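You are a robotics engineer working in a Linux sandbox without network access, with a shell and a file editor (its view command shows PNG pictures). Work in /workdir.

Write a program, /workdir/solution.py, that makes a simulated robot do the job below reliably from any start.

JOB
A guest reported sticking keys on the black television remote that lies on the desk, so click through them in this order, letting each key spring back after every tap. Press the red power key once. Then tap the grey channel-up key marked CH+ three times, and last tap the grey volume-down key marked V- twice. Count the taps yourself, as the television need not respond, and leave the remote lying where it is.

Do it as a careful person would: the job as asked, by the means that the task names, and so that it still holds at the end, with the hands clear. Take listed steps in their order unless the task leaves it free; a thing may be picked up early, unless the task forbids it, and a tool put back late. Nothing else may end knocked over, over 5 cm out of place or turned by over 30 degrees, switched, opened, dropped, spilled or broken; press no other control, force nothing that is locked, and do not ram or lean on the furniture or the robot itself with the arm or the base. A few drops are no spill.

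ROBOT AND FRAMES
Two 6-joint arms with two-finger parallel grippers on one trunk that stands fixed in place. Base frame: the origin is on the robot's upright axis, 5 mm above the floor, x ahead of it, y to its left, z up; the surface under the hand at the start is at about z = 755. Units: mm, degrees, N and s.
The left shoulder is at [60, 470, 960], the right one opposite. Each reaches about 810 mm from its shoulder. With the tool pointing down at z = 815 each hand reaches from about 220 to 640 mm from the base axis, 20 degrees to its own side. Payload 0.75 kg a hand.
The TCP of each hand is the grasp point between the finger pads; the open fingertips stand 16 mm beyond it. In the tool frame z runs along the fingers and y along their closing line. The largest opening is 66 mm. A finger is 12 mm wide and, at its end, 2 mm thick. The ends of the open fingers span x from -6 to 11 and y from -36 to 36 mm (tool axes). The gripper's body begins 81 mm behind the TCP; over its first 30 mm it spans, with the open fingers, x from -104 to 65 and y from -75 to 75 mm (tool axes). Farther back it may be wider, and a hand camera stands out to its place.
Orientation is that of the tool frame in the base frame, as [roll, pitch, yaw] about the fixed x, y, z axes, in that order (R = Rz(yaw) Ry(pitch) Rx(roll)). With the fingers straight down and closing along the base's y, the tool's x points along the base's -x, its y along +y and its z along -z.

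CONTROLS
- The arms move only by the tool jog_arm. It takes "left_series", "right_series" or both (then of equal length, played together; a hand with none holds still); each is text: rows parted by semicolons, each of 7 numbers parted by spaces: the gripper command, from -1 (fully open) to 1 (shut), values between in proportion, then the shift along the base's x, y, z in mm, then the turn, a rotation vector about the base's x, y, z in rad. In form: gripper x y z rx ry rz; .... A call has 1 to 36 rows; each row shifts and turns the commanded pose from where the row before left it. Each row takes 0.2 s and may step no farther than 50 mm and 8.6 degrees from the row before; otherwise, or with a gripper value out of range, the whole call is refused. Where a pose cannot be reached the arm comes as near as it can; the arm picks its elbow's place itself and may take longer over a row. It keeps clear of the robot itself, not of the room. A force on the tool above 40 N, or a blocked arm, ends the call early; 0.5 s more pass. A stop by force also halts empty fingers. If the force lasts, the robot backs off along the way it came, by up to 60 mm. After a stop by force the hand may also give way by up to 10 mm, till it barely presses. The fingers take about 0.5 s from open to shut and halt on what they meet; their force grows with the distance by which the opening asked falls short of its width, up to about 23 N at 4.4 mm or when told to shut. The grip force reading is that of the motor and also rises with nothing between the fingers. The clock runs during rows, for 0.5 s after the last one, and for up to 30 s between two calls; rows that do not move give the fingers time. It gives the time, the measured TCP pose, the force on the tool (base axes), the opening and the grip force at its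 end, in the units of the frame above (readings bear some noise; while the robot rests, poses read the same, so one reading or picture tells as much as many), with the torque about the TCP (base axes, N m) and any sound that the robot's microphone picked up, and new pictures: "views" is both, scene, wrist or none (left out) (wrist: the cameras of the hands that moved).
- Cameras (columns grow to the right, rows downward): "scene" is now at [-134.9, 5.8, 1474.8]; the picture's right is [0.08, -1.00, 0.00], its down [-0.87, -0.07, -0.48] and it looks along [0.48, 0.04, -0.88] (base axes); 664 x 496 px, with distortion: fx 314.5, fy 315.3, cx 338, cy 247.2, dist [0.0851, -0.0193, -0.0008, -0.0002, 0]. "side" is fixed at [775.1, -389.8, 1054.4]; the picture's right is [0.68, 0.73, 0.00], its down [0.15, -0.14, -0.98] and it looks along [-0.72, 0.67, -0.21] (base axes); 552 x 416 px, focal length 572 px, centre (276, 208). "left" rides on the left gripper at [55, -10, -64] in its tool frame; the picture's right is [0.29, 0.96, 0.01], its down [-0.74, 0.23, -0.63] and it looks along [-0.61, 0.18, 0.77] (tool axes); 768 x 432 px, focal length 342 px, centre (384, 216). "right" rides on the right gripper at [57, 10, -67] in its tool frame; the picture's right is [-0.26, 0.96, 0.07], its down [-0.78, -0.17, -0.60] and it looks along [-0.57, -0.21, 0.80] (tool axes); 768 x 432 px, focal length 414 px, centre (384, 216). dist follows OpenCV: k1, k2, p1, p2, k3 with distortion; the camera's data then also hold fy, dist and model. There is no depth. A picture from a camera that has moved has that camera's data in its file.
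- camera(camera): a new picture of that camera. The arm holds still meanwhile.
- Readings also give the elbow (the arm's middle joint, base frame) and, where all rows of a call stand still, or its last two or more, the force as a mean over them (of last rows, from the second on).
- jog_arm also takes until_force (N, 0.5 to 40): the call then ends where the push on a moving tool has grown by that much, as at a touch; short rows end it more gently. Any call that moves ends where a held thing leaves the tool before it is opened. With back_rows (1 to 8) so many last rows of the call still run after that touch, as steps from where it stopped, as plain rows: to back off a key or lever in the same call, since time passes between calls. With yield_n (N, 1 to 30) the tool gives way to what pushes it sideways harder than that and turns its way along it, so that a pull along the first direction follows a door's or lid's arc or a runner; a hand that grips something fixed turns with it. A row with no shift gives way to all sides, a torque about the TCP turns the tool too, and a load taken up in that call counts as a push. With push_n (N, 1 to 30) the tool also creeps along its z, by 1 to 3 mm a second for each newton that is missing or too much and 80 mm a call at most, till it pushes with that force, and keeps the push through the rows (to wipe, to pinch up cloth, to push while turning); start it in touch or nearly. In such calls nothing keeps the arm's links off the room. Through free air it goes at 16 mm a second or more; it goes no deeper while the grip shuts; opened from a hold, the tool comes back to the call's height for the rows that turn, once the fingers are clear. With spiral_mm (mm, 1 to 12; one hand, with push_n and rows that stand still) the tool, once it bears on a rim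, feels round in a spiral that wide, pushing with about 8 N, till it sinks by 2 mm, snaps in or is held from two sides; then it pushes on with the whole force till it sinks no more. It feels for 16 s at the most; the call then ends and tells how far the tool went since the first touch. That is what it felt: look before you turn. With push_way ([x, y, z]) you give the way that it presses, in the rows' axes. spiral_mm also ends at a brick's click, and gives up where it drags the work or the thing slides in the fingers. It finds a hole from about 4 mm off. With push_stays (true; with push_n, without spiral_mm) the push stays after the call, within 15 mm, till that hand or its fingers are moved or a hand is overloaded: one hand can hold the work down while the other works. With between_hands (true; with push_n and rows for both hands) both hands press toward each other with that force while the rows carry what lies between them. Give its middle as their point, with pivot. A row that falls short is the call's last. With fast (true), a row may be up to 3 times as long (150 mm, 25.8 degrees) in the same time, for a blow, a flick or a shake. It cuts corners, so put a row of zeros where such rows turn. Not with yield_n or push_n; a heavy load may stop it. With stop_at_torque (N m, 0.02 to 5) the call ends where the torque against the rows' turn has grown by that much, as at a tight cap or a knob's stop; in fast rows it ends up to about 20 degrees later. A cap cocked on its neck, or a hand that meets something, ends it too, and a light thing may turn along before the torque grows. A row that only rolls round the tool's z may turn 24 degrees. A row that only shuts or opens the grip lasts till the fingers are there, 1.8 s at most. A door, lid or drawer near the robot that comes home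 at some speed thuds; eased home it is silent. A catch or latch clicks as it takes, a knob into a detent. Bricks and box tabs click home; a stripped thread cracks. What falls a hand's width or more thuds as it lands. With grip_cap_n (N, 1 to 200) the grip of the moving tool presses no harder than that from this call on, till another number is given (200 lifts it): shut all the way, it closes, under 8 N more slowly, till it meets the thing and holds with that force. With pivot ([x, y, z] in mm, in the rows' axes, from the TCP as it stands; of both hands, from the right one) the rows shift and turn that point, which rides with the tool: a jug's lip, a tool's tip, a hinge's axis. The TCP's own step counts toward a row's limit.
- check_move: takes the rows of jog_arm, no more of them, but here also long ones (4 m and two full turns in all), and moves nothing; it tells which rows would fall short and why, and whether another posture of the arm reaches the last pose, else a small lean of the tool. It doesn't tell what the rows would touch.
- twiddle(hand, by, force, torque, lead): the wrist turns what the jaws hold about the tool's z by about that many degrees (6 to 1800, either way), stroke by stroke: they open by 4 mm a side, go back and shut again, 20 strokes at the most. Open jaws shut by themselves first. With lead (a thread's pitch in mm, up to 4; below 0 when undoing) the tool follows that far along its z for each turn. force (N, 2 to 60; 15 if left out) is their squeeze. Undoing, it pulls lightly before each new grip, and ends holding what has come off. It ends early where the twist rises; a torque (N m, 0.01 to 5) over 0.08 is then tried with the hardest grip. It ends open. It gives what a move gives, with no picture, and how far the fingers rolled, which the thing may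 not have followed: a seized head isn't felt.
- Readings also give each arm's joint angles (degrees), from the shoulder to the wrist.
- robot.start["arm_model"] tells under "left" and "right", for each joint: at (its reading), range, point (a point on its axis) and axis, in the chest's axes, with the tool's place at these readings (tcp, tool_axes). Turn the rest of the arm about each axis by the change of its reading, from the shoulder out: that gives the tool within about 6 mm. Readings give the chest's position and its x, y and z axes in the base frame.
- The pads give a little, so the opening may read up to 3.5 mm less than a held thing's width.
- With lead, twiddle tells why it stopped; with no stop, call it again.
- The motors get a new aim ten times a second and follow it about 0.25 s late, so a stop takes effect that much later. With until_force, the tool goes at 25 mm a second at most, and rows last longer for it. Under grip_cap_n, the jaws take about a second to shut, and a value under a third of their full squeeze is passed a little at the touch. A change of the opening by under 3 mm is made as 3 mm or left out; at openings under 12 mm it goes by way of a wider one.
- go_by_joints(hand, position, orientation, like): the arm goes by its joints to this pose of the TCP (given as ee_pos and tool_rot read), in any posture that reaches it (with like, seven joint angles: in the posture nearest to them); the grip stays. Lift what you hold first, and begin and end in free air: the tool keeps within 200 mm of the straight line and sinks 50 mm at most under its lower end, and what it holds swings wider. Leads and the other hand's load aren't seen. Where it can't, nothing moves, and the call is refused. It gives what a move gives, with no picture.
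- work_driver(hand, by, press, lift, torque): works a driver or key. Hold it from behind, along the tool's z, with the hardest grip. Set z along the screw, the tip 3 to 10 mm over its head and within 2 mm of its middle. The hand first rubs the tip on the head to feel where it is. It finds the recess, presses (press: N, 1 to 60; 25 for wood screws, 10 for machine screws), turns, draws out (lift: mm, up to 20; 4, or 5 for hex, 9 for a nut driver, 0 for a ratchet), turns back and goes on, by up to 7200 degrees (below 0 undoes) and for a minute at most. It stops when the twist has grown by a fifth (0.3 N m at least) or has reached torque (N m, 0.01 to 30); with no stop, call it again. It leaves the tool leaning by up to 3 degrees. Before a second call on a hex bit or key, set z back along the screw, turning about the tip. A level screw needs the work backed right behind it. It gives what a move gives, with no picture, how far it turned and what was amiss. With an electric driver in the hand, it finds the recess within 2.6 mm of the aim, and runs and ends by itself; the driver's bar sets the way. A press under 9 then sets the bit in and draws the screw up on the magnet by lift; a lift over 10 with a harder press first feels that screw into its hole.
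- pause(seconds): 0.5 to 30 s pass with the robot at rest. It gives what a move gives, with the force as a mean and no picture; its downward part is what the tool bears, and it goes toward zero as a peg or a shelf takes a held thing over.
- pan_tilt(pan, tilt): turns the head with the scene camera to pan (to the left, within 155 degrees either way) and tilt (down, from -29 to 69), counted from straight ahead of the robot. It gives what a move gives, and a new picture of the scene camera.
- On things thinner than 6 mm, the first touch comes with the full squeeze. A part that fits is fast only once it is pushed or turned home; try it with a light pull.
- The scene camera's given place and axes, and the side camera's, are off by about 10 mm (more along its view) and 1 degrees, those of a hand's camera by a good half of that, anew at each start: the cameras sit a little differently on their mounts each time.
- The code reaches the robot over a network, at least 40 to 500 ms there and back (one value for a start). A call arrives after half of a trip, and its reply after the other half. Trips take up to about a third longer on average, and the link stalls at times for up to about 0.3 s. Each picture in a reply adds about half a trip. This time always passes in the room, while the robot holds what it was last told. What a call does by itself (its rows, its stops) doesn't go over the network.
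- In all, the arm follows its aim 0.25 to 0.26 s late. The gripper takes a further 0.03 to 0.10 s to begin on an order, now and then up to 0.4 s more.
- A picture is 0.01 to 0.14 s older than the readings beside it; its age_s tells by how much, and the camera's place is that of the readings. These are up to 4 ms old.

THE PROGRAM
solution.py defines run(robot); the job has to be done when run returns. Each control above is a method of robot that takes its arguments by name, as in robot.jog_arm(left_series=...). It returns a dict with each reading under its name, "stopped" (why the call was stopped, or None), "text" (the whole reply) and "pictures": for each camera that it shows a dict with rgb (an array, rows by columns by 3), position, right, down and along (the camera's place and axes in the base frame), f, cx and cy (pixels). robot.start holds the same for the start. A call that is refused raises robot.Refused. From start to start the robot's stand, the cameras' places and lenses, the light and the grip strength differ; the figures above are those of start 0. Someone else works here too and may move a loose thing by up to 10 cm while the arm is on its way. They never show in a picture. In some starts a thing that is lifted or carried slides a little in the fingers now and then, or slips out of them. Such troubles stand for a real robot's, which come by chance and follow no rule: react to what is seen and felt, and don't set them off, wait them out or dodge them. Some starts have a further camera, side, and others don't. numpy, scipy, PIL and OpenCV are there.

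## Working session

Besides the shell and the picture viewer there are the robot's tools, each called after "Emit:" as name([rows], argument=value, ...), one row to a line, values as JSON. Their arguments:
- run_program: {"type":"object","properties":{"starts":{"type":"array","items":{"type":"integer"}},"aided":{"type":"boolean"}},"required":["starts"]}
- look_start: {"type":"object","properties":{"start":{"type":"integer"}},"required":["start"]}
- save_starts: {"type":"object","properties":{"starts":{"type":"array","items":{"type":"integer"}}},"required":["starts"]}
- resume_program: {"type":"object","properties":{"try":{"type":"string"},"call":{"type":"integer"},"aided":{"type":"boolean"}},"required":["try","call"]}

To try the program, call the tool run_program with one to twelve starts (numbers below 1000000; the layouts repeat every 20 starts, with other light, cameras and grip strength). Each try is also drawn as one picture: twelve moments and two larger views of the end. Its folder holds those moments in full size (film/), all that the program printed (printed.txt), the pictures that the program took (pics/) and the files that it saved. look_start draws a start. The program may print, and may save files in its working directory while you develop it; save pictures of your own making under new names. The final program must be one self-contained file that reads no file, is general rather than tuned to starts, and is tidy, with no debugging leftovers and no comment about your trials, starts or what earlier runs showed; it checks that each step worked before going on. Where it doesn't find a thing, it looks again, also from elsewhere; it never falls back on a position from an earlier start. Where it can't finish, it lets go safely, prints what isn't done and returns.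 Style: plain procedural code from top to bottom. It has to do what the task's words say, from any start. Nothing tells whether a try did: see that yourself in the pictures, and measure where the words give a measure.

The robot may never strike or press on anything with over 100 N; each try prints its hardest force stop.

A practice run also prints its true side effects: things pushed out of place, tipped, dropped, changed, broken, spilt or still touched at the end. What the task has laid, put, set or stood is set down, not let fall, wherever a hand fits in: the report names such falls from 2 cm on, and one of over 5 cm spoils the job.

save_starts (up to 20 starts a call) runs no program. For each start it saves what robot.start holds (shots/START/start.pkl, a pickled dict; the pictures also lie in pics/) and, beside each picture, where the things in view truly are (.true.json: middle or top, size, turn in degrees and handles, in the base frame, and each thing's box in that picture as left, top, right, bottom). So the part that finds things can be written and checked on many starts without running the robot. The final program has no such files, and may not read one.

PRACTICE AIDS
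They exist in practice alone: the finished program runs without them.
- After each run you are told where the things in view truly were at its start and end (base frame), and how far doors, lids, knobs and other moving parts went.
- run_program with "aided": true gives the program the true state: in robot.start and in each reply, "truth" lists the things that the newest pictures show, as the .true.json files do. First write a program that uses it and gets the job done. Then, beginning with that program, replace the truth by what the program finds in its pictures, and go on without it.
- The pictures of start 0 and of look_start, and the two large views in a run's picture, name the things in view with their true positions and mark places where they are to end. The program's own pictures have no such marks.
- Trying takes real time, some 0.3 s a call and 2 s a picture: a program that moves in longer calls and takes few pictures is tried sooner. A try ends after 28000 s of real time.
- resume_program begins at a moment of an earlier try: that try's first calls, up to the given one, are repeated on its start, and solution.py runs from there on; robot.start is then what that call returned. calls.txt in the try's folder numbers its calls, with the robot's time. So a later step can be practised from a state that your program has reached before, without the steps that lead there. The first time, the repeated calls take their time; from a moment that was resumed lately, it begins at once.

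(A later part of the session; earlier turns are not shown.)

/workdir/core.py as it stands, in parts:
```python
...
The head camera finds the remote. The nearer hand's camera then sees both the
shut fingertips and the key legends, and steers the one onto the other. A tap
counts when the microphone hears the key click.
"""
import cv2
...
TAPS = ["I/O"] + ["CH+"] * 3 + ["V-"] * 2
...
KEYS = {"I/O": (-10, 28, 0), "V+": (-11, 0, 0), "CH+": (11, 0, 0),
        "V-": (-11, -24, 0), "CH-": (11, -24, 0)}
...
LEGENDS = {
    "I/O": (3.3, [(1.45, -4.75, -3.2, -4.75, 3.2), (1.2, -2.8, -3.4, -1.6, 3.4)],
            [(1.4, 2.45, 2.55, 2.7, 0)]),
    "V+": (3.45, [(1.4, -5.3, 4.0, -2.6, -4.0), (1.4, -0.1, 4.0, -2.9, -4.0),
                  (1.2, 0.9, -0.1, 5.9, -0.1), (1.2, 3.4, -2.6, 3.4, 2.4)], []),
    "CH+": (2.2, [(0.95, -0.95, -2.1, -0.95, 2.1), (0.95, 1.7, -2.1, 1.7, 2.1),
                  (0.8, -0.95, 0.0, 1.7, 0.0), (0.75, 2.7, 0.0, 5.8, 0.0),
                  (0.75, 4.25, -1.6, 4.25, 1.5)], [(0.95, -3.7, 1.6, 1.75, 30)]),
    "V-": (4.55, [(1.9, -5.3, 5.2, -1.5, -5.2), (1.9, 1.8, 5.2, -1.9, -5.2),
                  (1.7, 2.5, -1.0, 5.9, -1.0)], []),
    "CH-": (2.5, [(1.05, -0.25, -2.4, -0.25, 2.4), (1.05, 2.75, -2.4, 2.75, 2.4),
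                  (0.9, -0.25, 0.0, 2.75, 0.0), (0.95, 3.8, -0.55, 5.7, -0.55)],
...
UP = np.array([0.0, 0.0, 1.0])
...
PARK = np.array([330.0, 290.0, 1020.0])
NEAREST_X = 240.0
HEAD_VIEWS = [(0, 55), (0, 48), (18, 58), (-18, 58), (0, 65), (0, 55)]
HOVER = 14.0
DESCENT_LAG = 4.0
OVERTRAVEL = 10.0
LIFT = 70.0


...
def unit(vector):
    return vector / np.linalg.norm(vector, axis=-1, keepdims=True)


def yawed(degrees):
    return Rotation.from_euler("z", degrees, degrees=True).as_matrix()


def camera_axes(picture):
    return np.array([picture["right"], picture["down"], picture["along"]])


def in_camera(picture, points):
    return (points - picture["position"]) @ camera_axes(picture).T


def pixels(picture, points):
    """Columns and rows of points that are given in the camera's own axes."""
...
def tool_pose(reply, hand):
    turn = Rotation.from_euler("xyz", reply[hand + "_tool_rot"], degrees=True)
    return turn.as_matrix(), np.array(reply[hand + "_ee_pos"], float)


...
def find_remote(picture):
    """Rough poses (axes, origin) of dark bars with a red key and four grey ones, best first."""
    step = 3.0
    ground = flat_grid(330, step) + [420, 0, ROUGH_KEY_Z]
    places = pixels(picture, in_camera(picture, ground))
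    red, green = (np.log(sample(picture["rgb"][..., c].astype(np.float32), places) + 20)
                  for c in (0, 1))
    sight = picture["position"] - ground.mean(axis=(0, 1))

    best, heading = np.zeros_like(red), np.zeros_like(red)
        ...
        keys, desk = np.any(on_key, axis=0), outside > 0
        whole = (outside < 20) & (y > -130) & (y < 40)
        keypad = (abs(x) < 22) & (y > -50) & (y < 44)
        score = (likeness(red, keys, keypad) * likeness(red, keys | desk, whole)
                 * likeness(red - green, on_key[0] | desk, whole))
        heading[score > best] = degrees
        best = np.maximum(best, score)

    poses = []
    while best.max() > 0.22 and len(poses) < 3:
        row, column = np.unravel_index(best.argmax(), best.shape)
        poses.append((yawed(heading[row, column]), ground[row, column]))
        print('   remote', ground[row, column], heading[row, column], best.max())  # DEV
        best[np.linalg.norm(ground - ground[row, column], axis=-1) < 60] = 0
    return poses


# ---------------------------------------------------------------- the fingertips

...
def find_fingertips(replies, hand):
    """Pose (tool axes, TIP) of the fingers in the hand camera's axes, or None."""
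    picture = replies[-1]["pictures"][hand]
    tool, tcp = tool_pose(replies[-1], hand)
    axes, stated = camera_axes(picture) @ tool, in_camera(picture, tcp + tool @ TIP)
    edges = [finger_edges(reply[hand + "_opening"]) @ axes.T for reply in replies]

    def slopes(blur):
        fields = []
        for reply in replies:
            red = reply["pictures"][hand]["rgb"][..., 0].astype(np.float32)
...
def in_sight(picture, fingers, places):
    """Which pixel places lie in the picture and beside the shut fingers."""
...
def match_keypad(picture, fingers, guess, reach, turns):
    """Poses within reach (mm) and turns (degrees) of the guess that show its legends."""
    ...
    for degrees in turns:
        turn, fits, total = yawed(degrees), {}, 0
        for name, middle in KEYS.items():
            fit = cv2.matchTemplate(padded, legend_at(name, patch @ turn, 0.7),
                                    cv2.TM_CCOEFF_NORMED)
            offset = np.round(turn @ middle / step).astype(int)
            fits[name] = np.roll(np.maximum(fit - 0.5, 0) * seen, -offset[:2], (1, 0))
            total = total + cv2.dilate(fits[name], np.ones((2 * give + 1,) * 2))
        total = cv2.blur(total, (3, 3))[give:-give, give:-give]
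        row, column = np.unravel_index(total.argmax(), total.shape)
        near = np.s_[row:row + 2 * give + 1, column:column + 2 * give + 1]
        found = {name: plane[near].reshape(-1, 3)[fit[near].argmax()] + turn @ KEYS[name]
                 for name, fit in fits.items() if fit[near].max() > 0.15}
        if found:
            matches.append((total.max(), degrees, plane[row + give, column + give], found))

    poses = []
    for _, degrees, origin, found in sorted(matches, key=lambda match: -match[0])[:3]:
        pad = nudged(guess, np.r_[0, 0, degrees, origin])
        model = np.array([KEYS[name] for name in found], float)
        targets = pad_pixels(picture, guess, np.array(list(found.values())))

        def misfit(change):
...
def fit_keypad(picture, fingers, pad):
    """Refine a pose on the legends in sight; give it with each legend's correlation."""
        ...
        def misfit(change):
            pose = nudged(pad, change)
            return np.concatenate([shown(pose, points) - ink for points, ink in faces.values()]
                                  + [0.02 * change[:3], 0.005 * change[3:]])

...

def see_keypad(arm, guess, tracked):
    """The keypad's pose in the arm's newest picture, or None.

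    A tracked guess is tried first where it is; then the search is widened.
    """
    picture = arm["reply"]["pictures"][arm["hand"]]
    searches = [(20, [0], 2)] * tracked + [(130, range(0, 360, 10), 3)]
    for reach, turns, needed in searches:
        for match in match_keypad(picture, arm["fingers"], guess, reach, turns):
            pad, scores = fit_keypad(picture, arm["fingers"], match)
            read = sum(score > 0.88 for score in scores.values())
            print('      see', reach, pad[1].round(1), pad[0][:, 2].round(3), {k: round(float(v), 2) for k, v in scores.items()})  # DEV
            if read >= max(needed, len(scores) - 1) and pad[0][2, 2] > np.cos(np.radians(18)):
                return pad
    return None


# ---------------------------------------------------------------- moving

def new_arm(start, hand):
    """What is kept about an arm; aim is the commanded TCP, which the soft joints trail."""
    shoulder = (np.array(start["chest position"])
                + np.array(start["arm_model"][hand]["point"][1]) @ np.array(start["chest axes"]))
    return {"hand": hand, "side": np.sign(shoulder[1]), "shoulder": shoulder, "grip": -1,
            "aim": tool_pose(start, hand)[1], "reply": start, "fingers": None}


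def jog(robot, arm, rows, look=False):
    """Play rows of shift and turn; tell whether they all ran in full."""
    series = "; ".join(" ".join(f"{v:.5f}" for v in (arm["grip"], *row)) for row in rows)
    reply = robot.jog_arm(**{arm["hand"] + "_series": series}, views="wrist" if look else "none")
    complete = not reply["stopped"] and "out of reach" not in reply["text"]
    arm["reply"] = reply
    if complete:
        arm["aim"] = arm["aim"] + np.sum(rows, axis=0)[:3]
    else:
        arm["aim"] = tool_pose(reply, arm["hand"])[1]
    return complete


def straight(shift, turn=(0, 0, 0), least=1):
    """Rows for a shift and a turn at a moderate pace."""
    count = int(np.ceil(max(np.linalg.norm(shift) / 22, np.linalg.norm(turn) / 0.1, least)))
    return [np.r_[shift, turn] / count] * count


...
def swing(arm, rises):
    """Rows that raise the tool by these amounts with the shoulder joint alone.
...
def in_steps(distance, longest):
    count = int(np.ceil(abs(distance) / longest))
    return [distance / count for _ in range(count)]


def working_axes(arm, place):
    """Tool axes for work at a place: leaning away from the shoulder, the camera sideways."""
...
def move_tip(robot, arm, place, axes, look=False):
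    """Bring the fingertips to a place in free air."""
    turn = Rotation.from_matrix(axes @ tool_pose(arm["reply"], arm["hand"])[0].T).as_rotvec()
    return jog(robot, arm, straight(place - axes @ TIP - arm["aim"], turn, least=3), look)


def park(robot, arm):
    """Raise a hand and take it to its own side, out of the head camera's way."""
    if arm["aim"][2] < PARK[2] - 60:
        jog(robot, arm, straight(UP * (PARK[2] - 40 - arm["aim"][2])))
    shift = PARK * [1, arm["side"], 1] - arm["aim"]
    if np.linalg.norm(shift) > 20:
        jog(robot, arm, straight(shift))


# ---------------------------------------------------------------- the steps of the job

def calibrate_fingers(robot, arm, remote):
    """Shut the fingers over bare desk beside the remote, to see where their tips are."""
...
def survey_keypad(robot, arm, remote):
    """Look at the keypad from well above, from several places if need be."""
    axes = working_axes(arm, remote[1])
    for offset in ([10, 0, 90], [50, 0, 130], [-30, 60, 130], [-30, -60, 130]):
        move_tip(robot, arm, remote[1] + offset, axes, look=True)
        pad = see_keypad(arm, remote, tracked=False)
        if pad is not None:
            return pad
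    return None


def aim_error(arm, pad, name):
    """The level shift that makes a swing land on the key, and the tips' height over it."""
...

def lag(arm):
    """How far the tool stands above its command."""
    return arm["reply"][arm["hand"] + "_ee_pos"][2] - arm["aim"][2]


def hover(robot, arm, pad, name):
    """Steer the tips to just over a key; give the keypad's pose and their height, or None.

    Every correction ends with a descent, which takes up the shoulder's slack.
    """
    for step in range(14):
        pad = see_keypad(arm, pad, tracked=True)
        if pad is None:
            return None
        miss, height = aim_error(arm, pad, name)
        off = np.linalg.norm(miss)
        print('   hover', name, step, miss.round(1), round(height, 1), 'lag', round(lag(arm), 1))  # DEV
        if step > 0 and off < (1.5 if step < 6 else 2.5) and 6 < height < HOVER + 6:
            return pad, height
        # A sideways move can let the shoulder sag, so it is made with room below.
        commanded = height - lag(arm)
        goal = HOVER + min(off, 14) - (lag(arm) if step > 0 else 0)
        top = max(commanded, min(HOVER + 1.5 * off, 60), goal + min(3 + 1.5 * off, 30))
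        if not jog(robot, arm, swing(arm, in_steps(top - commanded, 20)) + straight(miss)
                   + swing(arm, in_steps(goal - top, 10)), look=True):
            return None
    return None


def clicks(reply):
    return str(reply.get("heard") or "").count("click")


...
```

```bash
cd /workdir && cut -c1-200 runs/007_start42/debug.txt | head -50; echo ------; awk '/# 28 /{p=1} p' runs/007_start50/debug.txt | cut -c1-170 | head -70
```

```text
         # 1 1.2 left [331.5, 288.5, 1015.7] [11.7, -6.9, 3.7] None None False
         # 2 4.0 right [331.8, -285.4, 1022.5] [11.5, 9.6, 3.1] None None False
         # 3 5.3 right [331.6, -286.4, 1022.5] [13.0, 9.1, 2.9] None None False
   remote [366.  99. 785.] 325.0 0.5365219503601124
         # 4 9.3 left [240.0, 219.5, 870.7] [1.3, -1.1, 7.1] None None False
         # 5 10.6 left [237.9, 219.8, 868.7] [-3.1, 1.4, 1.8] None None False
         # 6 11.9 left [237.4, 220.3, 868.0] [-3.6, 5.3, 2.7] None None False
   fingers left 0.78 [ -0.1  -0.2 -10. ] [0.81, 0.8, 0.81, 0.21, 0.84, 0.84, 0.83, 0.8, 0.84, 0.75, 0.84, 0.84, 0.83, 0.82]
         # 7 14.8 left [371.3, 108.5, 890.2] [-9.1, 8.0, 0.2] None None False
      see 130 [384.9  96.9 786.5] [-0.049 -0.003  0.999] {'I/O': 0.98, 'V+': 0.99, 'CH+': 0.99, 'V-': 0.99}
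      see 20 [384.9  96.9 786.5] [-0.049 -0.003  0.999] {'I/O': 0.98, 'V+': 0.99, 'CH+': 0.99, 'V-': 0.99}
   hover I/O 0 [33.4 15.6  0. ] 97.3 lag 0.7
         # 8 18.1 left [395.7, 135.3, 825.9] [-5.2, 4.4, 3.5] None None False
      see 20 [382.6  96.7 783. ] [-0.049 -0.027  0.998] {'I/O': 0.99}
      see 130 [382.6  96.7 783. ] [-0.049 -0.027  0.998] {'I/O': 0.99}
      see 130 [382.3  96.9 782.9] [-0.07  -0.005  0.998] {'I/O': 0.99}
      see 130 [382.8  96.5 783. ] [-0.031 -0.043  0.999] {'I/O': 0.99}
         # 9 21.3 left [396.8, 134.7, 964.4] [0.5, -0.5, -7.8] None None False
         # 10 23.5 left [333.6, 286.9, 1017.9] [9.8, -6.4, 0.9] None None False
         # 11 24.7 right [331.6, -286.5, 1022.5] [11.6, 9.1, 3.3] None None False
   remote [363.  96. 785.] 325.0 0.5224555758376549
         # 12 29.2 left [367.3, 108.3, 890.8] [-6.7, 10.2, 1.2] None None False
      see 130 [384.2  96.3 786.8] [-0.037  0.003  0.999] {'I/O': 0.98, 'V+': 0.99, 'CH+': 0.99, 'V-': 0.98, 'CH-': 0.97}
      see 20 [384.2  96.3 786.8] [-0.037  0.003  0.999] {'I/O': 0.98, 'V+': 0.99, 'CH+': 0.99, 'V-': 0.98, 'CH-': 0.97}
   hover I/O 0 [37.8 15.9  0. ] 97.2 lag 1.3
         # 13 32.6 left [398.6, 131.3, 826.4] [-1.6, 0.9, 4.0] None None False
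      see 20 [382.6  96.9 783.2] [-0.044 -0.023  0.999] {'I/O': 0.99}
      see 130 [382.6  96.9 783.2] [-0.044 -0.023  0.999] {'I/O': 0.99}
      see 130 [382.4  97.1 783.2] [-0.066 -0.004  0.998] {'I/O': 0.99}
      see 130 [382.8  96.7 783.3] [-0.022 -0.044  0.999] {'I/O': 0.99}
         # 14 35.8 left [398.4, 131.5, 962.0] [0.8, -2.1, -7.9] None None False
         # 15 38.2 left [331.2, 287.5, 1015.4] [9.5, -7.4, 1.7] None None False
         # 16 39.6 right [331.6, -286.5, 1022.5] [12.1, 8.7, 2.8] None None False
   remote [372.  93. 785.] 325.0 0.49250937156378677
         # 17 44.1 left [377.2, 105.8, 887.7] [-7.2, 9.3, 1.4] None None False
      see 130 [384.5  96.6 786.2] [-0.048 -0.001  0.999] {'I/O': 0.99, 'V+': 0.99, 'CH+': 0.99, 'V-': 0.99}
      see 20 [384.5  96.6 786.2] [-0.048 -0.001  0.999] {'I/O': 0.99, 'V+': 0.99, 'CH+': 0.99, 'V-': 0.99}
   hover I/O 0 [26.9 18.9  0. ] 94.3 lag -1.8
         # 18 47.6 left [393.7, 133.0, 822.6] [-8.6, 7.6, 3.6] None None False
      see 20 [382.8  96.8 783.3] [-0.05  -0.027  0.998] {'I/O': 0.99}
      see 130 [382.8  96.8 783.3] [-0.05  -0.027  0.998] {'I/O': 0.99}
      see 130 [382.7  97.  783.1] [-0.071 -0.009  0.997] {'I/O': 0.99}
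      see 130 [383.   96.6 783.5] [-0.03  -0.044  0.999] {'I/O': 0.99}
         # 19 50.8 left [397.1, 130.5, 961.8] [1.3, -0.7, -8.3] None None False
         # 20 53.3 left [332.3, 289.3, 1018.2] [10.0, -6.4, 1.2] None None False
         # 21 54.8 right [331.5, -286.5, 1022.5] [12.1, 9.3, 2.2] None None False
   remote [366. 105. 785.] 325.0 0.5153294301892275
         # 22 59.2 left [370.4, 118.7, 886.9] [-6.7, 9.8, 2.6] None None False
      see 130 [384.3  96.5 785.8] [-0.045 -0.004  0.999] {'I/O': 0.99, 'V+': 0.99, 'CH+': 0.99}
      see 20 [384.3  96.5 785.8] [-0.045 -0.004  0.999] {'I/O': 0.99, 'V+': 0.99, 'CH+': 0.99}
------
         # 28 56.7 left [412.0, 23.3, 811.4] [-10.2, 14.1, 10.0] None click False
         # 29 58.6 left [416.6, 16.1, 848.1] [0.4, -1.7, -8.4] None None False
Tapped CH+
      see 20 [398.3  17.4 804.7] [0.001 0.078 0.997] {'V+': 0.99, 'CH+': 0.99, 'V-': 0.99, 'CH-': 0.98}
   hover V- 0 [-33.4  -2.1  -0. ] 32.7 lag -23.8
         # 30 61.1 left [385.2, 12.5, 848.5] [1.9, -0.3, 3.5] None None False
      see 20 [397.8  17.7 803.4] [-0.018  0.073  0.997] {'V-': 0.99, 'CH-': 0.98}
   hover V- 1 [-2.6 -0.1 -0. ] 34.3 lag 4.9
         # 31 62.8 left [379.9, 16.8, 832.1] [3.0, -3.5, 4.9] None None False
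      see 20 [398.2  18.3 803.3] [-0.022  0.066  0.998] {'V-': 0.99, 'CH-': 0.98}
   hover V- 2 [ 2.1 -3.   0. ] 18.6 lag 6.1
         # 32 64.4 left [379.9, 16.6, 827.5] [-4.8, 9.3, 4.8] None None False
      see 20 [385.7  -1.3 802.1] [-0.17  -0.123  0.978] {'V+': 0.82, 'CH+': 0.73, 'V-': -0.03, 'CH-': 0.1}
      see 130 [385.   -0.9 802.4] [ 0.038 -0.107  0.994] {'V+': 0.81, 'CH+': 0.65, 'V-': -0.02, 'CH-': 0.15}
      see 130 [385.7  -1.3 802.1] [-0.17  -0.123  0.978] {'V+': 0.82, 'CH+': 0.73, 'V-': -0.03, 'CH-': 0.1}
      see 130 [608.  -57.4 760.6] [-0.058  0.153  0.987] {'I/O': 0.1, 'V+': 0.45, 'CH+': 0.43, 'CH-': 0.09}
         # 33 68.6 left [380.2, 14.9, 955.9] [-1.6, 2.0, -9.4] None None False
         # 34 72.2 left [330.5, 288.0, 1020.5] [11.2, -8.7, 3.7] None None False
         # 35 73.7 right [332.5, -288.2, 1020.1] [11.7, 7.2, 0.9] None None False
   remote [402.  51. 785.] 320.0 0.47609844099406234
         # 36 78.9 left [408.1, 65.6, 892.2] [-9.8, 14.0, 0.3] None None False
      see 130 [400.9  16.  806.2] [-0.038  0.036  0.999] {'I/O': 0.97, 'V+': 0.99, 'CH+': 0.97}
      see 20 [400.9  16.  806.2] [-0.039  0.036  0.999] {'I/O': 0.97, 'V+': 0.99, 'CH+': 0.97}
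   hover V- 0 [-22.1 -56.6   0. ] 77.7 lag 2.7
         # 37 82.4 left [381.0, 12.6, 845.9] [-5.0, 8.2, 4.0] None None False
      see 20 [397.7  18.  804.2] [-0.037  0.053  0.998] {'V-': 0.99, 'CH-': 0.98}
   hover V- 1 [ 0.6 -0.2  0. ] 31.8 lag 3.1
         # 38 84.0 left [378.3, 15.8, 826.3] [-10.6, 14.8, 3.0] None None False
      see 20 [397.9  18.8 803.9] [-0.018  0.035  0.999] {'CH-': 0.98}
      see 130 [573.3 -54.  776.1] [0.057 0.099 0.993] {'I/O': 0.24, 'V+': 0.46, 'CH+': 0.36, 'CH-': 0.06}
      see 130 [567.7 -53.5 778.6] [0.107 0.131 0.986] {'I/O': 0.19, 'V+': 0.43, 'CH+': 0.37, 'CH-': -0.01}
      see 130 [397.9  18.8 803.9] [-0.018  0.035  0.999] {'CH-': 0.98}
         # 39 87.8 left [380.3, 12.9, 957.6] [-1.9, 1.9, -8.7] None None False
         # 40 91.5 left [332.0, 286.9, 1020.7] [11.7, -9.3, 3.2] None None False
         # 41 93.0 right [332.4, -288.3, 1020.1] [9.6, 6.8, 0.8] None None False
   remote [402.  45. 785.] 320.0 0.47088223546957386
         # 42 98.1 left [406.5, 60.3, 891.7] [-10.3, 14.5, -0.8] None None False
      see 130 [400.6  16.  806.3] [-0.036  0.048  0.998] {'I/O': 0.97, 'V+': 0.99, 'CH+': 0.97}
      see 20 [400.6  16.  806.3] [-0.037  0.048  0.998] {'I/O': 0.97, 'V+': 0.99, 'CH+': 0.97}
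   hover V- 0 [-21.1 -49.9   0. ] 77.5 lag 2.2
         # 43 101.5 left [382.8, 13.0, 846.7] [-3.4, 4.4, 4.2] None None False
      see 20 [397.8  17.9 803.4] [-0.043  0.057  0.997] {'V-': 0.99, 'CH-': 0.98}
   hover V- 1 [-1.  -0.5  0. ] 33.2 lag 4.2
         # 44 103.2 left [379.3, 16.6, 828.7] [-7.8, 11.0, 1.9] None None False
      see 20 [398.4  18.8 802.7] [-0.034  0.067  0.997] {'V-': 0.99, 'CH-': 0.98}
   hover V- 2 [ 2.3 -1.9 -0. ] 15.8 lag 4.2
         # 45 104.9 left [380.6, 14.9, 827.4] [-8.9, 15.3, 2.7] None None False
      see 20 [384.6  -1.  802.9] [-0.033 -0.132  0.991] {'V+': 0.83, 'CH+': 0.57, 'V-': 0.04, 'CH-': 0.07}
      see 130 [384.3  -1.3 803.9] [-0.126 -0.163  0.979] {'V+': 0.84, 'CH+': 0.74, 'V-': 0.03, 'CH-': 0.1}
      see 130 [384.6  -1.  802.9] [-0.033 -0.132  0.991] {'V+': 0.83, 'CH+': 0.57, 'V-': 0.04, 'CH-': 0.07}
      see 130 [398.   18.7 803. ] [-0.021  0.079  0.997] {'V-': 0.99, 'CH-': 0.98}
         # 46 108.7 left [381.8, 13.3, 958.6] [-1.4, 2.4, -8.9] None None False
         # 47 112.3 left [330.1, 288.0, 1023.4] [11.3, -7.4, 2.9] None None False
         # 48 114.1 right [332.4, -288.3, 1020.1] [10.5, 7.5, 1.8] None None False
   remote [411.  57. 785.] 320.0 0.4822704367483438
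         # 49 119.2 left [414.0, 72.1, 892.6] [-10.5, 12.1, 0.9] None None False
      see 130 [400.4  50.9 794.6] [-0.377  0.087  0.922] {'I/O': 0.27, 'V+': 0.47, 'CH+': 0.63, 'V-': 0.19, 'CH-': 0.08}
      see 130 [402.6  50.6 782.6] [ 0.076 -0.12   0.99 ] {'I/O': -0.11, 'V+': 0.45, 'CH+': 0.64, 'V-': 0.19, 'CH-': 0.15}
      see 130 [589.4   2.6 785. ] [ 0.072 -0.019  0.997] {'I/O': -0.03, 'V+': 0.5, 'CH+': 0.64, 'V-': 0.12, 'CH-': 0.15}
         # 50 121.9 left [454.2, 68.2, 931.2] [-14.9, 14.0, -2.1] None None False
      see 130 [562.5   1.4 807.4] [ 0.164 -0.017  0.986] {'I/O': 0.2, 'V+': 0.36, 'CH+': 0.58, 'V-': 0.16, 'CH-': 0.27}
      see 130 [593.2  -9.  770.6] [-0.054 -0.083  0.995] {'I/O': 0.21, 'V+': 0.39, 'CH+': 0.6, 'V-': 0.45, 'CH-': 0.07}
      see 130 [344.8 250.2 786.7] [ 0. -0.  1.] {}
         # 51 125.0 left [378.2, 127.0, 922.9] [12.7, -12.0, -0.6] None None False
      see 130 [437.9  36.  722.6] [-0.007 -0.014  1.   ] {'I/O': 0.22, 'V+': 0.58, 'CH+': 0.64, 'V-': 0.17, 'CH-': 0.19}
      see 130 [440.1  35.2 718. ] [-0.008  0.056  0.998] {'I/O': 0.21, 'V+': 0.56, 'CH+': 0.65, 'V-': 0.21, 'CH-': 0.21}
      see 130 [408.9  50.5 787.6] [ 0.057 -0.247  0.967] {'CH+': 0.68, 'CH-': 0.1}
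         # 52 128.2 left [376.2, 10.2, 931.9] [-10.1, 16.8, -4.9] None None False
      see 130 [395.8  13.3 805.2] [-0.002  0.07   0.998] {'I/O': 0.92, 'V+': 0.97, 'CH+': 0.93, 'V-': 0.99, 'CH-': 0.95}
      see 20 [395.8  13.3 805.2] [-0.002  0.07   0.998] {'I/O': 0.92, 'V+': 0.97, 'CH+': 0.93, 'V-': 0.99, 'CH-': 0.95}
```

```bash
cd /workdir && cat > sheet.py <<'E'
import sys, pickle, cv2, numpy as np
# usage: sheet.py out.png run:call run:call ...
ims=[]
for a in sys.argv[2:]:
    run,c=a.split(':'); log=pickle.load(open(f'runs/{run}/log.pkl','rb'))
    n,k,r=log[int(c)-1]
    p=list(r['pictures'].values())[0]
    im=cv2.resize(p['rgb'][...,::-1].copy(),(768,432))
    cv2.putText(im,a,(5,20),0,0.6,(0,255,0),2); ims.append(im)
if len(ims)%2: ims.append(ims[0]*0)
cv2.imwrite(sys.argv[1],np.vstack([np.hstack(ims[i:i+2]) for i in range(0,len(ims),2)]))
E
python3 sheet.py /tmp/s1.png 007_start42:7 007_start42:8 007_start50:31 007_start50:32 007_start50:49 007_start50:50
```

```text
(no output)
```

View /tmp/s1.png

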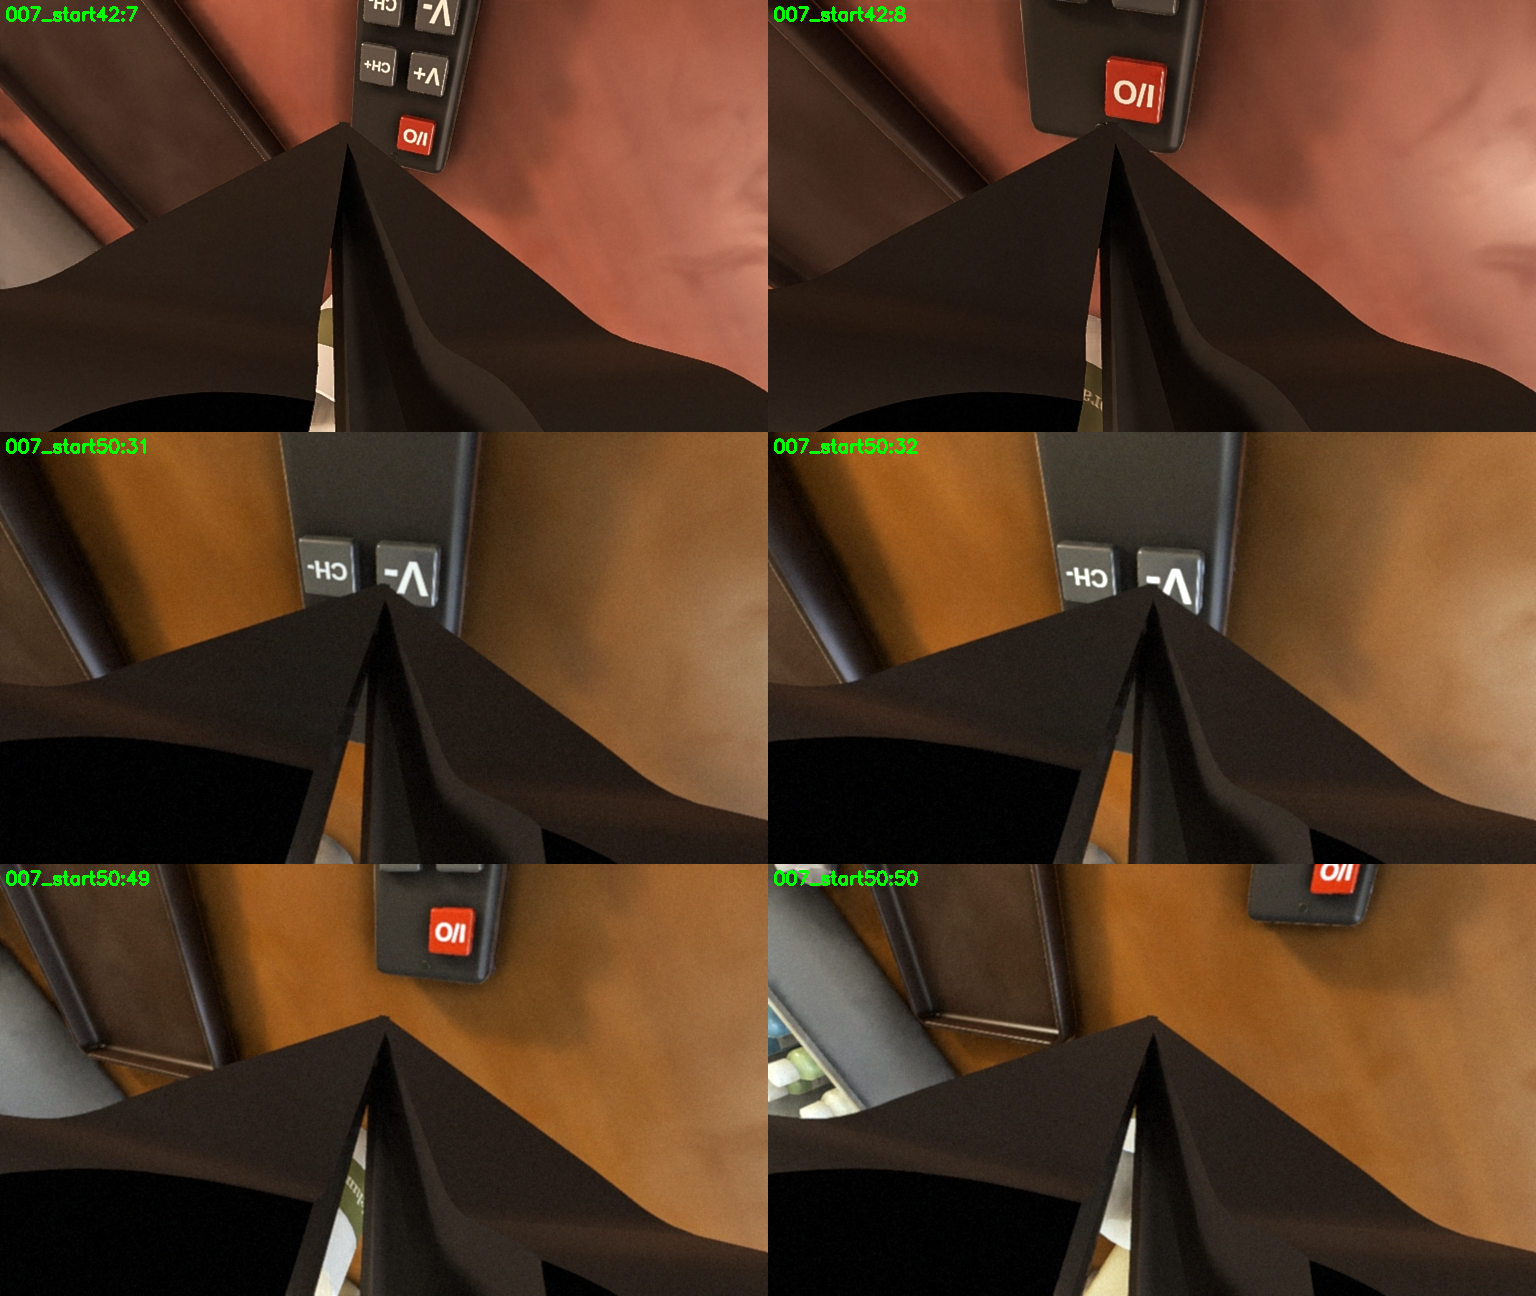

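```bash
cd /workdir && cat > t4.py <<'E'
import pickle, numpy as np, io, contextlib
import core as C
rng=np.random.default_rng(0)
err=rng.normal(0,22,(300,3))*[1,1,0.4]
res={}
for s in range(0,40):
    st=pickle.load(open(f'shots/{s}/start.pkl','rb'))
    for hand in ('left','right'):
        arm=C.new_arm(st,hand); pic=st['pictures'][hand]
        tool,tcp=C.tool_pose(st,hand)
        fing=(C.camera_axes(pic)@tool, C.in_camera(pic,tcp+tool@C.TIP))
        rem=np.array([430,0,785.]); ax=C.working_axes(arm,rem)
        out=C.unit(ax[:,2]*[1,1,0]); keys=np.array(list(C.KEYS.values()),float)@C.yawed(rng.uniform(-150,-30)).T
        for h in (100,120):
          for o in (0,30,45):
            for a in (-15,0,10,20,30,45):
                tip=rem+o*out+a*ax[:,0]+[0,0,h]
                P=rem+err[:,None]+keys
                cam=(P-tip)@ax@fing[0].T+fing[1]
                n=C.in_sight(pic,fing,C.pixels(pic,cam)).sum(1)
                res.setdefault((h,o,a),[]).append((n>=3).mean())
for k,v in res.items(): print(k, round(np.mean(v),2), round(np.min(v),2), end=' | ')
E
python3 t4.py
cat > t5.py <<'E'
import pickle, numpy as np, io, contextlib, glob
import core as C
from multiprocessing import Pool
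def one(d):
    log=pickle.load(open(d+'/log.pkl','rb')); out=[]
    hand='left' if 'left_series' in log[3][1] else 'right'
    with contextlib.redirect_stdout(io.StringIO()):
        rem=C.find_remote(log[2][2]['pictures']['scene'])[0]
        fing=C.find_fingertips([l[2] for l in log[3:6]],hand)
        arm=dict(hand=hand,fingers=fing,reply=log[6][2]); pad=C.see_keypad(arm,rem,False)
        ALL=dict(C.KEYS)
        for n,k,r in log[7:34]:
            if hand not in r.get('pictures',{}) or r.get('heard'): continue
            arm['reply']=r; new=C.see_keypad(arm,pad,True)
            if new is None: continue
            pic=r['pictures'][hand]
            for name in ALL:
                C.KEYS={name:ALL[name]}
                p,sc=C.fit_keypad(pic,fing,pad)
                C.KEYS=ALL
                if sc: out.append((name,sc[name],*(p[1]+p[0]@ALL[name]-new[1]-new[0]@ALL[name]),np.linalg.norm(new[1]-pad[1])))
            pad=new
    return out
if __name__=='__main__':
    R=sum(Pool(6).map(one,[f'runs/007_start{s}' for s in (41,43,44,45,46,47,48,49)]),[])
    for name in C.KEYS:
        a=np.array([r[1:] for r in R if r[0]==name]); ok=a[:,0]>0.9
        print(name,len(a),'ok',ok.sum(),'mean',a[ok,1:4].mean(0).round(2),'sd',a[ok,1:4].std(0).round(2),'max',abs(a[ok,1:4]).max(0).round(1),'min score',a[ok,0].min().round(2),'jump max',a[:,4].max().round(1))
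E
nproc; time python3 t5.py
```

```text
(100, 0, -15) 0.79 0.3 | (100, 0, 0) 0.91 0.56 | (100, 0, 10) 0.95 0.71 | (100, 0, 20) 0.95 0.78 | (100, 0, 30) 0.9 0.71 | (100, 0, 45) 0.76 0.48 | (100, 30, -15) 0.87 0.43 | (100, 30, 0) 0.95 0.69 | (100, 30, 10) 0.97 0.79 | (100, 30, 20) 0.97 0.85 | (100, 30, 30) 0.94 0.76 | (100, 30, 45) 0.83 0.53 | (100, 45, -15) 0.89 0.46 | (100, 45, 0) 0.96 0.71 | (100, 45, 10) 0.98 0.83 | (100, 45, 20) 0.98 0.88 | (100, 45, 30) 0.96 0.81 | (100, 45, 45) 0.87 0.57 | (120, 0, -15) 0.79 0.24 | (120, 0, 0) 0.91 0.52 | (120, 0, 10) 0.96 0.69 | (120, 0, 20) 0.97 0.78 | (120, 0, 30) 0.96 0.83 | (120, 0, 45) 0.88 0.61 | (120, 30, -15) 0.87 0.37 | (120, 30, 0) 0.95 0.66 | (120, 30, 10) 0.98 0.78 | (120, 30, 20) 0.99 0.87 | (120, 30, 30) 0.98 0.88 | (120, 30, 45) 0.92 0.68 | (120, 45, -15) 0.89 0.42 | (120, 45, 0) 0.96 0.69 | (120, 45, 10) 0.98 0.82 | (120, 45, 20) 0.99 0.9 | (120, 45, 30) 0.98 0.91 | (120, 45, 45) 0.94 0.74 | 2
I/O 67 ok 66 mean [ 0.85  0.04 -1.34] sd [0.46 0.21 0.43] max [2.1 0.5 2.2] min score 0.97 jump max 4.6
V+ 135 ok 134 mean [ 0.87  0.04 -2.16] sd [0.47 0.41 0.7 ] max [2.  1.3 3.7] min score 0.98 jump max 4.6
CH+ 134 ok 130 mean [ 0.29 -0.17 -0.89] sd [0.26 0.3  0.76] max [1.1 1.6 3.5] min score 0.96 jump max 4.6
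V- 151 ok 151 mean [ 0.92  0.16 -3.28] sd [0.66 0.62 1.03] max [2.7 1.5 6.2] min score 0.96 jump max 4.5
CH- 139 ok 136 mean [ 0.22 -0.13 -0.86] sd [0.18 0.18 0.48] max [1.  0.7 2.1] min score 0.95 jump max 4.5
real	0m37.833s
user	1m13.607s
sys	0m1.139s
```

```bash
cd /workdir && python3 - <<'E'
s=open('core.py').read()

s=s.replace('''    "I/O": (3.3, [(1.45, -4.75, -3.2, -4.75, 3.2), (1.2, -2.8, -3.4, -1.6, 3.4)],
            [(1.4, 2.45, 2.55, 2.7, 0)]),
    "V+": (3.45, [(1.4, -5.3, 4.0, -2.6, -4.0), (1.4, -0.1, 4.0, -2.9, -4.0),
                  (1.2, 0.9, -0.1, 5.9, -0.1), (1.2, 3.4, -2.6, 3.4, 2.4)], []),
''','''    "I/O": (3.25, [(1.45, -4.7, -3.15, -4.7, 3.15), (1.2, -2.75, -3.35, -1.6, 3.35)],
            [(1.4, 2.45, 2.5, 2.65, 0)]),
    "V+": (3.4, [(1.4, -5.2, 3.9, -2.55, -3.9), (1.4, -0.1, 3.9, -2.85, -3.9),
                 (1.2, 0.9, -0.1, 5.8, -0.1), (1.2, 3.35, -2.55, 3.35, 2.35)], []),
''')
s=s.replace('''    "V-": (4.55, [(1.9, -5.3, 5.2, -1.5, -5.2), (1.9, 1.8, 5.2, -1.9, -5.2),
                  (1.7, 2.5, -1.0, 5.9, -1.0)], []),
''','''    "V-": (4.4, [(1.85, -5.15, 5.05, -1.45, -5.05), (1.85, 1.75, 5.05, -1.85, -5.05),
                 (1.65, 2.45, -1.0, 5.75, -1.0)], []),
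''')

s=s.replace('''        total = cv2.blur(total, (3, 3))[give:-give, give:-give]
        row, column = np.unravel_index(total.argmax(), total.shape)
        near = np.s_[row:row + 2 * give + 1, column:column + 2 * give + 1]
''','''        total = np.where(abs(plane).max(axis=-1) < reach, cv2.blur(total, (3, 3)), -1)
        row, column = np.unravel_index(total.argmax(), total.shape)
        near = np.s_[row - give:row + give + 1, column - give:column + give + 1]
''').replace("plane[row + give, column + give], found","plane[row, column], found")
s=s.replace("+ [0.02 * change[:3], 0.005 * change[3:]])","+ [0.1 / len(faces) * change[:3], 0.005 * change[3:]])")

a=s.index("def see_keypad("); b=s.index("# ---------------------------------------------------------------- moving")
s=s[:a]+'''def read_keypad(picture, fingers, poses, fewest):
    """The first of the poses, refined, that lies level and shows enough legends, or None."""
    for pose in poses:
        pad, scores = fit_keypad(picture, fingers, pose)
        read = sum(score > 0.88 for score in scores.values())
        print('      see', fewest, pad[1].round(1), pad[0][:, 2].round(3), {k: round(float(v), 2) for k, v in scores.items()})  # DEV
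        if read >= np.clip(len(scores), fewest, 3) and pad[0][2, 2] > np.cos(np.radians(18)):
            return pad
    return None


def search_keypad(arm, guess):
    """The keypad's pose anywhere about the guess in the arm's newest picture, or None."""
    view = arm["reply"]["pictures"][arm["hand"]], arm["fingers"]
    return read_keypad(*view, match_keypad(*view, guess, 150, range(0, 360, 10)), 3)


def track_keypad(arm, pad):
    """Like search_keypad, but where the keypad still lies as last seen, one legend will do."""
    view = arm["reply"]["pictures"][arm["hand"]], arm["fingers"]
    return (read_keypad(*view, [pad], 1)
            or read_keypad(*view, match_keypad(*view, pad, 8, [0]), 1)
            or search_keypad(arm, pad))


'''+s[b:]

s=s.replace('''"reply": start, "fingers": None}''','''"reply": start, "fingers": None, "clicks": 0}''')
s=s.replace('''    arm["reply"] = reply
    if complete:''','''    arm["reply"] = reply
    arm["clicks"] += str(reply.get("heard")).count("click")
    if complete:''')

s=s.replace('''    for offset in ([10, 0, 90], [50, 0, 130], [-30, 60, 130], [-30, -60, 130]):
        move_tip(robot, arm, remote[1] + offset, axes, look=True)
        pad = see_keypad(arm, remote, tracked=False)
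''','''    above = remote[1] + 25 * unit(axes[:, 2] * [1, 1, 0]) + 105 * UP
    for across in (20, 65, -25):
        move_tip(robot, arm, above + across * axes[:, 0], axes, look=True)
        pad = search_keypad(arm, remote)
''')
s=s.replace("pad = see_keypad(arm, pad, tracked=True)","pad = track_keypad(arm, pad)")
open('core.py','w').write(s)
E
cat > t6.py <<'E'
import pickle, numpy as np, io, contextlib, glob, sys
import core as C
from multiprocessing import Pool
def one(d):
    log=pickle.load(open(d+'/log.pkl','rb')); out=[]; hs=[]; lost=[]
    hand='left' if 'left_series' in log[3][1] else 'right'
    with contextlib.redirect_stdout(io.StringIO()):
        rem=C.find_remote(log[2][2]['pictures']['scene'])[0]
        fing=C.find_fingertips([l[2] for l in log[3:6]],hand)
        sd=1 if hand=='left' else -1
        arm=dict(hand=hand,fingers=fing,reply=log[6][2],side=sd,shoulder=np.array([60,470*sd,960.])); pad=C.search_keypad(arm,rem)
        for i,(n,k,r) in enumerate(log[7:],8):
            if hand not in r.get('pictures',{}): continue
            arm['reply']=r; arm['aim']=np.array(r[hand+'_ee_pos']); new=C.track_keypad(arm,pad)
            if new is None: lost.append(i); continue
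            pad=new
            m,h=min((C.aim_error(arm,pad,nm) for nm in C.KEYS),key=lambda e:np.linalg.norm(e[0]))
            if r.get('heard'): out.append(f'({m[0]:.1f},{m[1]:.1f},{h:.1f})')
            else: hs.append(h)
    return f"{d[-7:]} {' '.join(out)} min hover {min(hs):.1f} lost {lost}"
if __name__=='__main__':
    print('\n'.join(Pool(2).map(one,sorted(glob.glob(sys.argv[1])))))
E
time python3 t6.py 'runs/007_*'; awk '/# 18 /{p=1} /# 25 /{p=0} p' runs/007_start45/debug.txt | grep hover
```

```text
start41 (-0.5,-0.5,-2.0) (-0.3,0.3,-2.0) (0.1,0.2,-2.1) (-0.0,1.4,-2.1) (-0.0,0.2,-2.4) (-0.3,0.2,-2.3) min hover 12.3 lost []
start42  min hover 26.6 lost []
start43 (0.4,-0.8,-2.0) (0.5,-0.8,-2.4) (0.2,1.1,-2.2) (-0.5,0.2,-2.3) (0.8,0.7,-2.0) (0.9,0.7,-2.1) min hover 12.0 lost []
start44 (0.7,0.3,-2.6) (0.2,0.7,-2.3) (0.7,-0.8,-2.7) (-0.5,-1.2,-2.7) (0.3,0.2,-1.0) (-0.5,-0.3,-0.9) min hover 11.8 lost []
start45 (-0.9,0.2,-2.6) (-0.2,1.6,-2.5) (0.0,0.2,-2.8) (0.8,0.4,-1.9) min hover 11.3 lost [29, 32]
start46 (-0.8,0.2,-1.7) (-0.3,0.4,-3.3) (0.3,0.1,-3.3) (-0.3,-0.2,-3.2) (0.3,-1.1,-2.0) (-0.1,-0.7,-1.4) min hover 10.2 lost []
start47 (0.5,-1.4,-1.8) (-0.6,-1.4,-2.7) (0.7,-1.1,-2.6) (-0.5,0.4,-2.7) (1.7,-0.9,-2.1) (0.6,-0.2,-2.1) min hover 10.9 lost []
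start48 (0.4,-0.4,-3.2) (0.1,-0.1,-3.0) (0.2,-0.0,-3.0) (-1.0,-1.7,-3.0) (-0.8,-0.1,-1.7) (-0.2,0.4,-1.4) min hover 10.8 lost []
start49 (-0.7,-1.1,-3.0) (-0.6,-0.9,-2.4) (-1.0,-0.9,-2.4) (0.8,0.5,-2.4) min hover 12.4 lost [30, 35]
start50 (1.4,-0.3,-1.9) (-2.1,0.6,-2.7) (0.1,-0.7,-2.7) (-0.1,0.2,-2.7) (0.2,-1.2,-1.6) (1.5,-0.2,-1.3) min hover 10.4 lost [51]
   hover CH+ 0 [-0.9 -2.2 -0. ] 32.4 lag -24.9
   hover CH+ 1 [0.7 2.  0. ] 20.2 lag 3.9
   hover CH+ 2 [0.2 1.5 0. ] 16.5 lag 4.1
   hover CH+ 3 [1.3 1.8 0. ] 12.0 lag 0.4
   hover CH+ 4 [-1.3 -0.9  0. ] 15.8 lag 0.1
   hover CH+ 5 [-1.4 -1.   0. ] 14.0 lag -1.4
   hover CH+ 6 [ 1.2 -0.6  0. ] 11.3 lag -6.1
real	0m49.790s
user	1m30.818s
sys	0m0.719s
```

```bash
cd /workdir && python3 - <<'E'
s=open('core.py').read()

s=s.replace('''shut fingertips and the key legends, and steers the one onto the other. A tap
counts when the microphone hears the key click.
''','''shut fingertips and the key legends, and steers the one onto the other. Each key
is pressed until the microphone hears it click, and is then let go at once.
''')

s=s.replace('''HEAD_VIEWS = [(0, 55), (0, 48), (18, 58), (-18, 58), (0, 65), (0, 55)]
HOVER = 14.0
DESCENT_LAG = 4.0
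OVERTRAVEL = 10.0
LIFT = 70.0
''','''HEAD_VIEWS = [(0, 55), (0, 48), (18, 58), (-18, 58), (0, 65), (10, 52), (-10, 52), (0, 55)]

# A tap (mm): the tips' height before it, how far a sinking tool trails its command,
# how far the command goes beyond the touch, and how far it is then raised.
HOVER = 15.0
DESCENT_LAG = 4.0
OVERTRAVEL = 10.0
LIFT = 70.0
''')

s=s.replace('''"""Rough poses (axes, origin) of dark bars with a red key and four grey ones, best first."""''',
 '''"""Rough pose (axes, origin) of a dark bar with a red key and four grey ones, or None."""''')
a=s.index("    poses = []\n    while best.max()"); b=s.index("# ---------------------------------------------------------------- the fingertips")
s=s[:a]+'''    spot = np.unravel_index(best.argmax(), best.shape)
    print('   remote', ground[spot], heading[spot], best.max().round(2))  # DEV
    return (yawed(heading[spot]), ground[spot]) if best[spot] > 0.2 else None


'''+s[b:]

a=s.index("def park("); b=s.index("# ---------------------------------------------------------------- the steps of the job")
s=s[:a]+'''def park(robot, arm):
    """Raise a hand and take it to its own side, out of the head camera's way."""
    place = PARK * [1, arm["side"], 1]
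    for _ in range(4):
        shift = place - arm["aim"]
        if np.linalg.norm(shift) < 20:
            return True
        jog(robot, arm, straight(UP * (shift[2] - 40) if shift[2] > 60 else shift))
    return False


'''+s[b:]

s=s.replace('''def lag(arm):
    """How far the tool stands above its command."""
    return arm["reply"][arm["hand"] + "_ee_pos"][2] - arm["aim"][2]
''','''def tool_height(arm):
    return arm["reply"][arm["hand"] + "_ee_pos"][2]


def lag(arm):
    """How far the tool stands above its command."""
    return tool_height(arm) - arm["aim"][2]
''')
s=s.replace("off < (1.5 if step < 6 else 2.5) and 6 < height < HOVER + 6","off < (1.8 if step < 6 else 3.0) and 6 < height < HOVER + 6")

a=s.index("def clicks(reply):")
s=s[:a]+'''def press(robot, arm, height):
    """Sink onto the key and press, harder step by step, till it clicks or is held firmly."""
    clicks = arm["clicks"]
    slack = np.clip(DESCENT_LAG - lag(arm), 0, 10)
    for depth in (height + slack + OVERTRAVEL, 8, 8, 8):
        if not jog(robot, arm, swing(arm, in_steps(-depth, 7))) or arm["clicks"] > clicks:
            return


def let_go(robot, arm):
    """Lift the tips off the key; tell whether they came well clear of it."""
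    bottom = tool_height(arm)
    for _ in range(3):
        jog(robot, arm, swing(arm, in_steps(LIFT, 24)), look=True)
        if tool_height(arm) > bottom + 15:
            return True
    return False


def tap_keys(robot, arm, pad, todo):
    """Work through todo, taking off each tap once it is made, till a step goes amiss."""
    while todo:
        hovering = hover(robot, arm, pad, todo[0])
        if hovering is None:
            return
        pad, height = hovering
        clicks = arm["clicks"]
        press(robot, arm, height)
        firm = lag(arm) > 2 * OVERTRAVEL
        print('   pressed lag', round(lag(arm), 1))  # DEV
        clear = let_go(robot, arm)
        if arm["clicks"] > clicks:
            print("Tapped", todo.pop(0))
        else:
            # A silent key counts only if it bore a firm press and still lies where it was aimed at.
            after = track_keypad(arm, pad)
            if not firm or after is None or np.linalg.norm(after[1] - pad[1]) > 5:
                return
            print("Tapped", todo.pop(0), "firmly, but heard no click")
        if not clear:
            return


def attempt(robot, arms, pan, tilt, todo):
    """Look for the remote from this head pose and tap what is left with the nearer hand."""
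    if not all(park(robot, arm) for arm in arms):
        return
    remote = find_remote(robot.pan_tilt(pan=pan, tilt=tilt)["pictures"]["scene"])
    if remote is None:
        return
    arm = min(arms, key=lambda each: np.linalg.norm(remote[1] - each["shoulder"]))
    if not calibrate_fingers(robot, arm, remote):
        return
    pad = survey_keypad(robot, arm, remote)
    if pad is not None:
        tap_keys(robot, arm, pad, todo)


def run(robot):
    arms = [new_arm(robot.start, hand) for hand in ("left", "right")]
    todo = list(TAPS)
    for pan, tilt in HEAD_VIEWS:
        try:
            attempt(robot, arms, pan, tilt, todo)
        except robot.Refused as refusal:
            print("A move was refused:", refusal)
        if not todo:
            break
    for arm in arms:
        if not park(robot, arm):
            print(f"Not done: the {arm['hand']} hand is not back at its side")
    print("Not done: " + ", ".join(todo) if todo else "All taps made.")
    print("Clicks heard:", sum(arm["clicks"] for arm in arms))
'''
open('core.py','w').write(s)
E
cat > wrap.py <<'E'


_run = run
def run(robot):
    import pickle, io, contextlib
    log = []
    class W:
        start = robot.start
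        Refused = robot.Refused
        def __getattr__(self, n):
            def f(**k):
                r = getattr(robot, n)(**k)
                log.append((n, k, r))
                H = 'left' if 'left_series' in k else 'right'
                print('         #', len(log), r['t'], H, r[H+'_ee_pos'], r[H+'_ft_force'], r['stopped'], r.get('heard'), 'out of reach' in r['text'])
                return r
            return f
    out = io.StringIO()
    try:
        with contextlib.redirect_stdout(out):
            _run(W())
    finally:
        pickle.dump(log, open('log.pkl', 'wb'))
        open('debug.txt', 'w').write(out.getvalue())
    print('; '.join(l for l in out.getvalue().split('\n') if l and l[0] != ' '))
E
cat core.py wrap.py > solution.py; python3 -m pyflakes solution.py; python3 -c "import solution"; df -h /workdir | tail -1
```

```text
/dev/vda        252G  2.6G   79G   4% /
python3.13: No module named pyflakes
```

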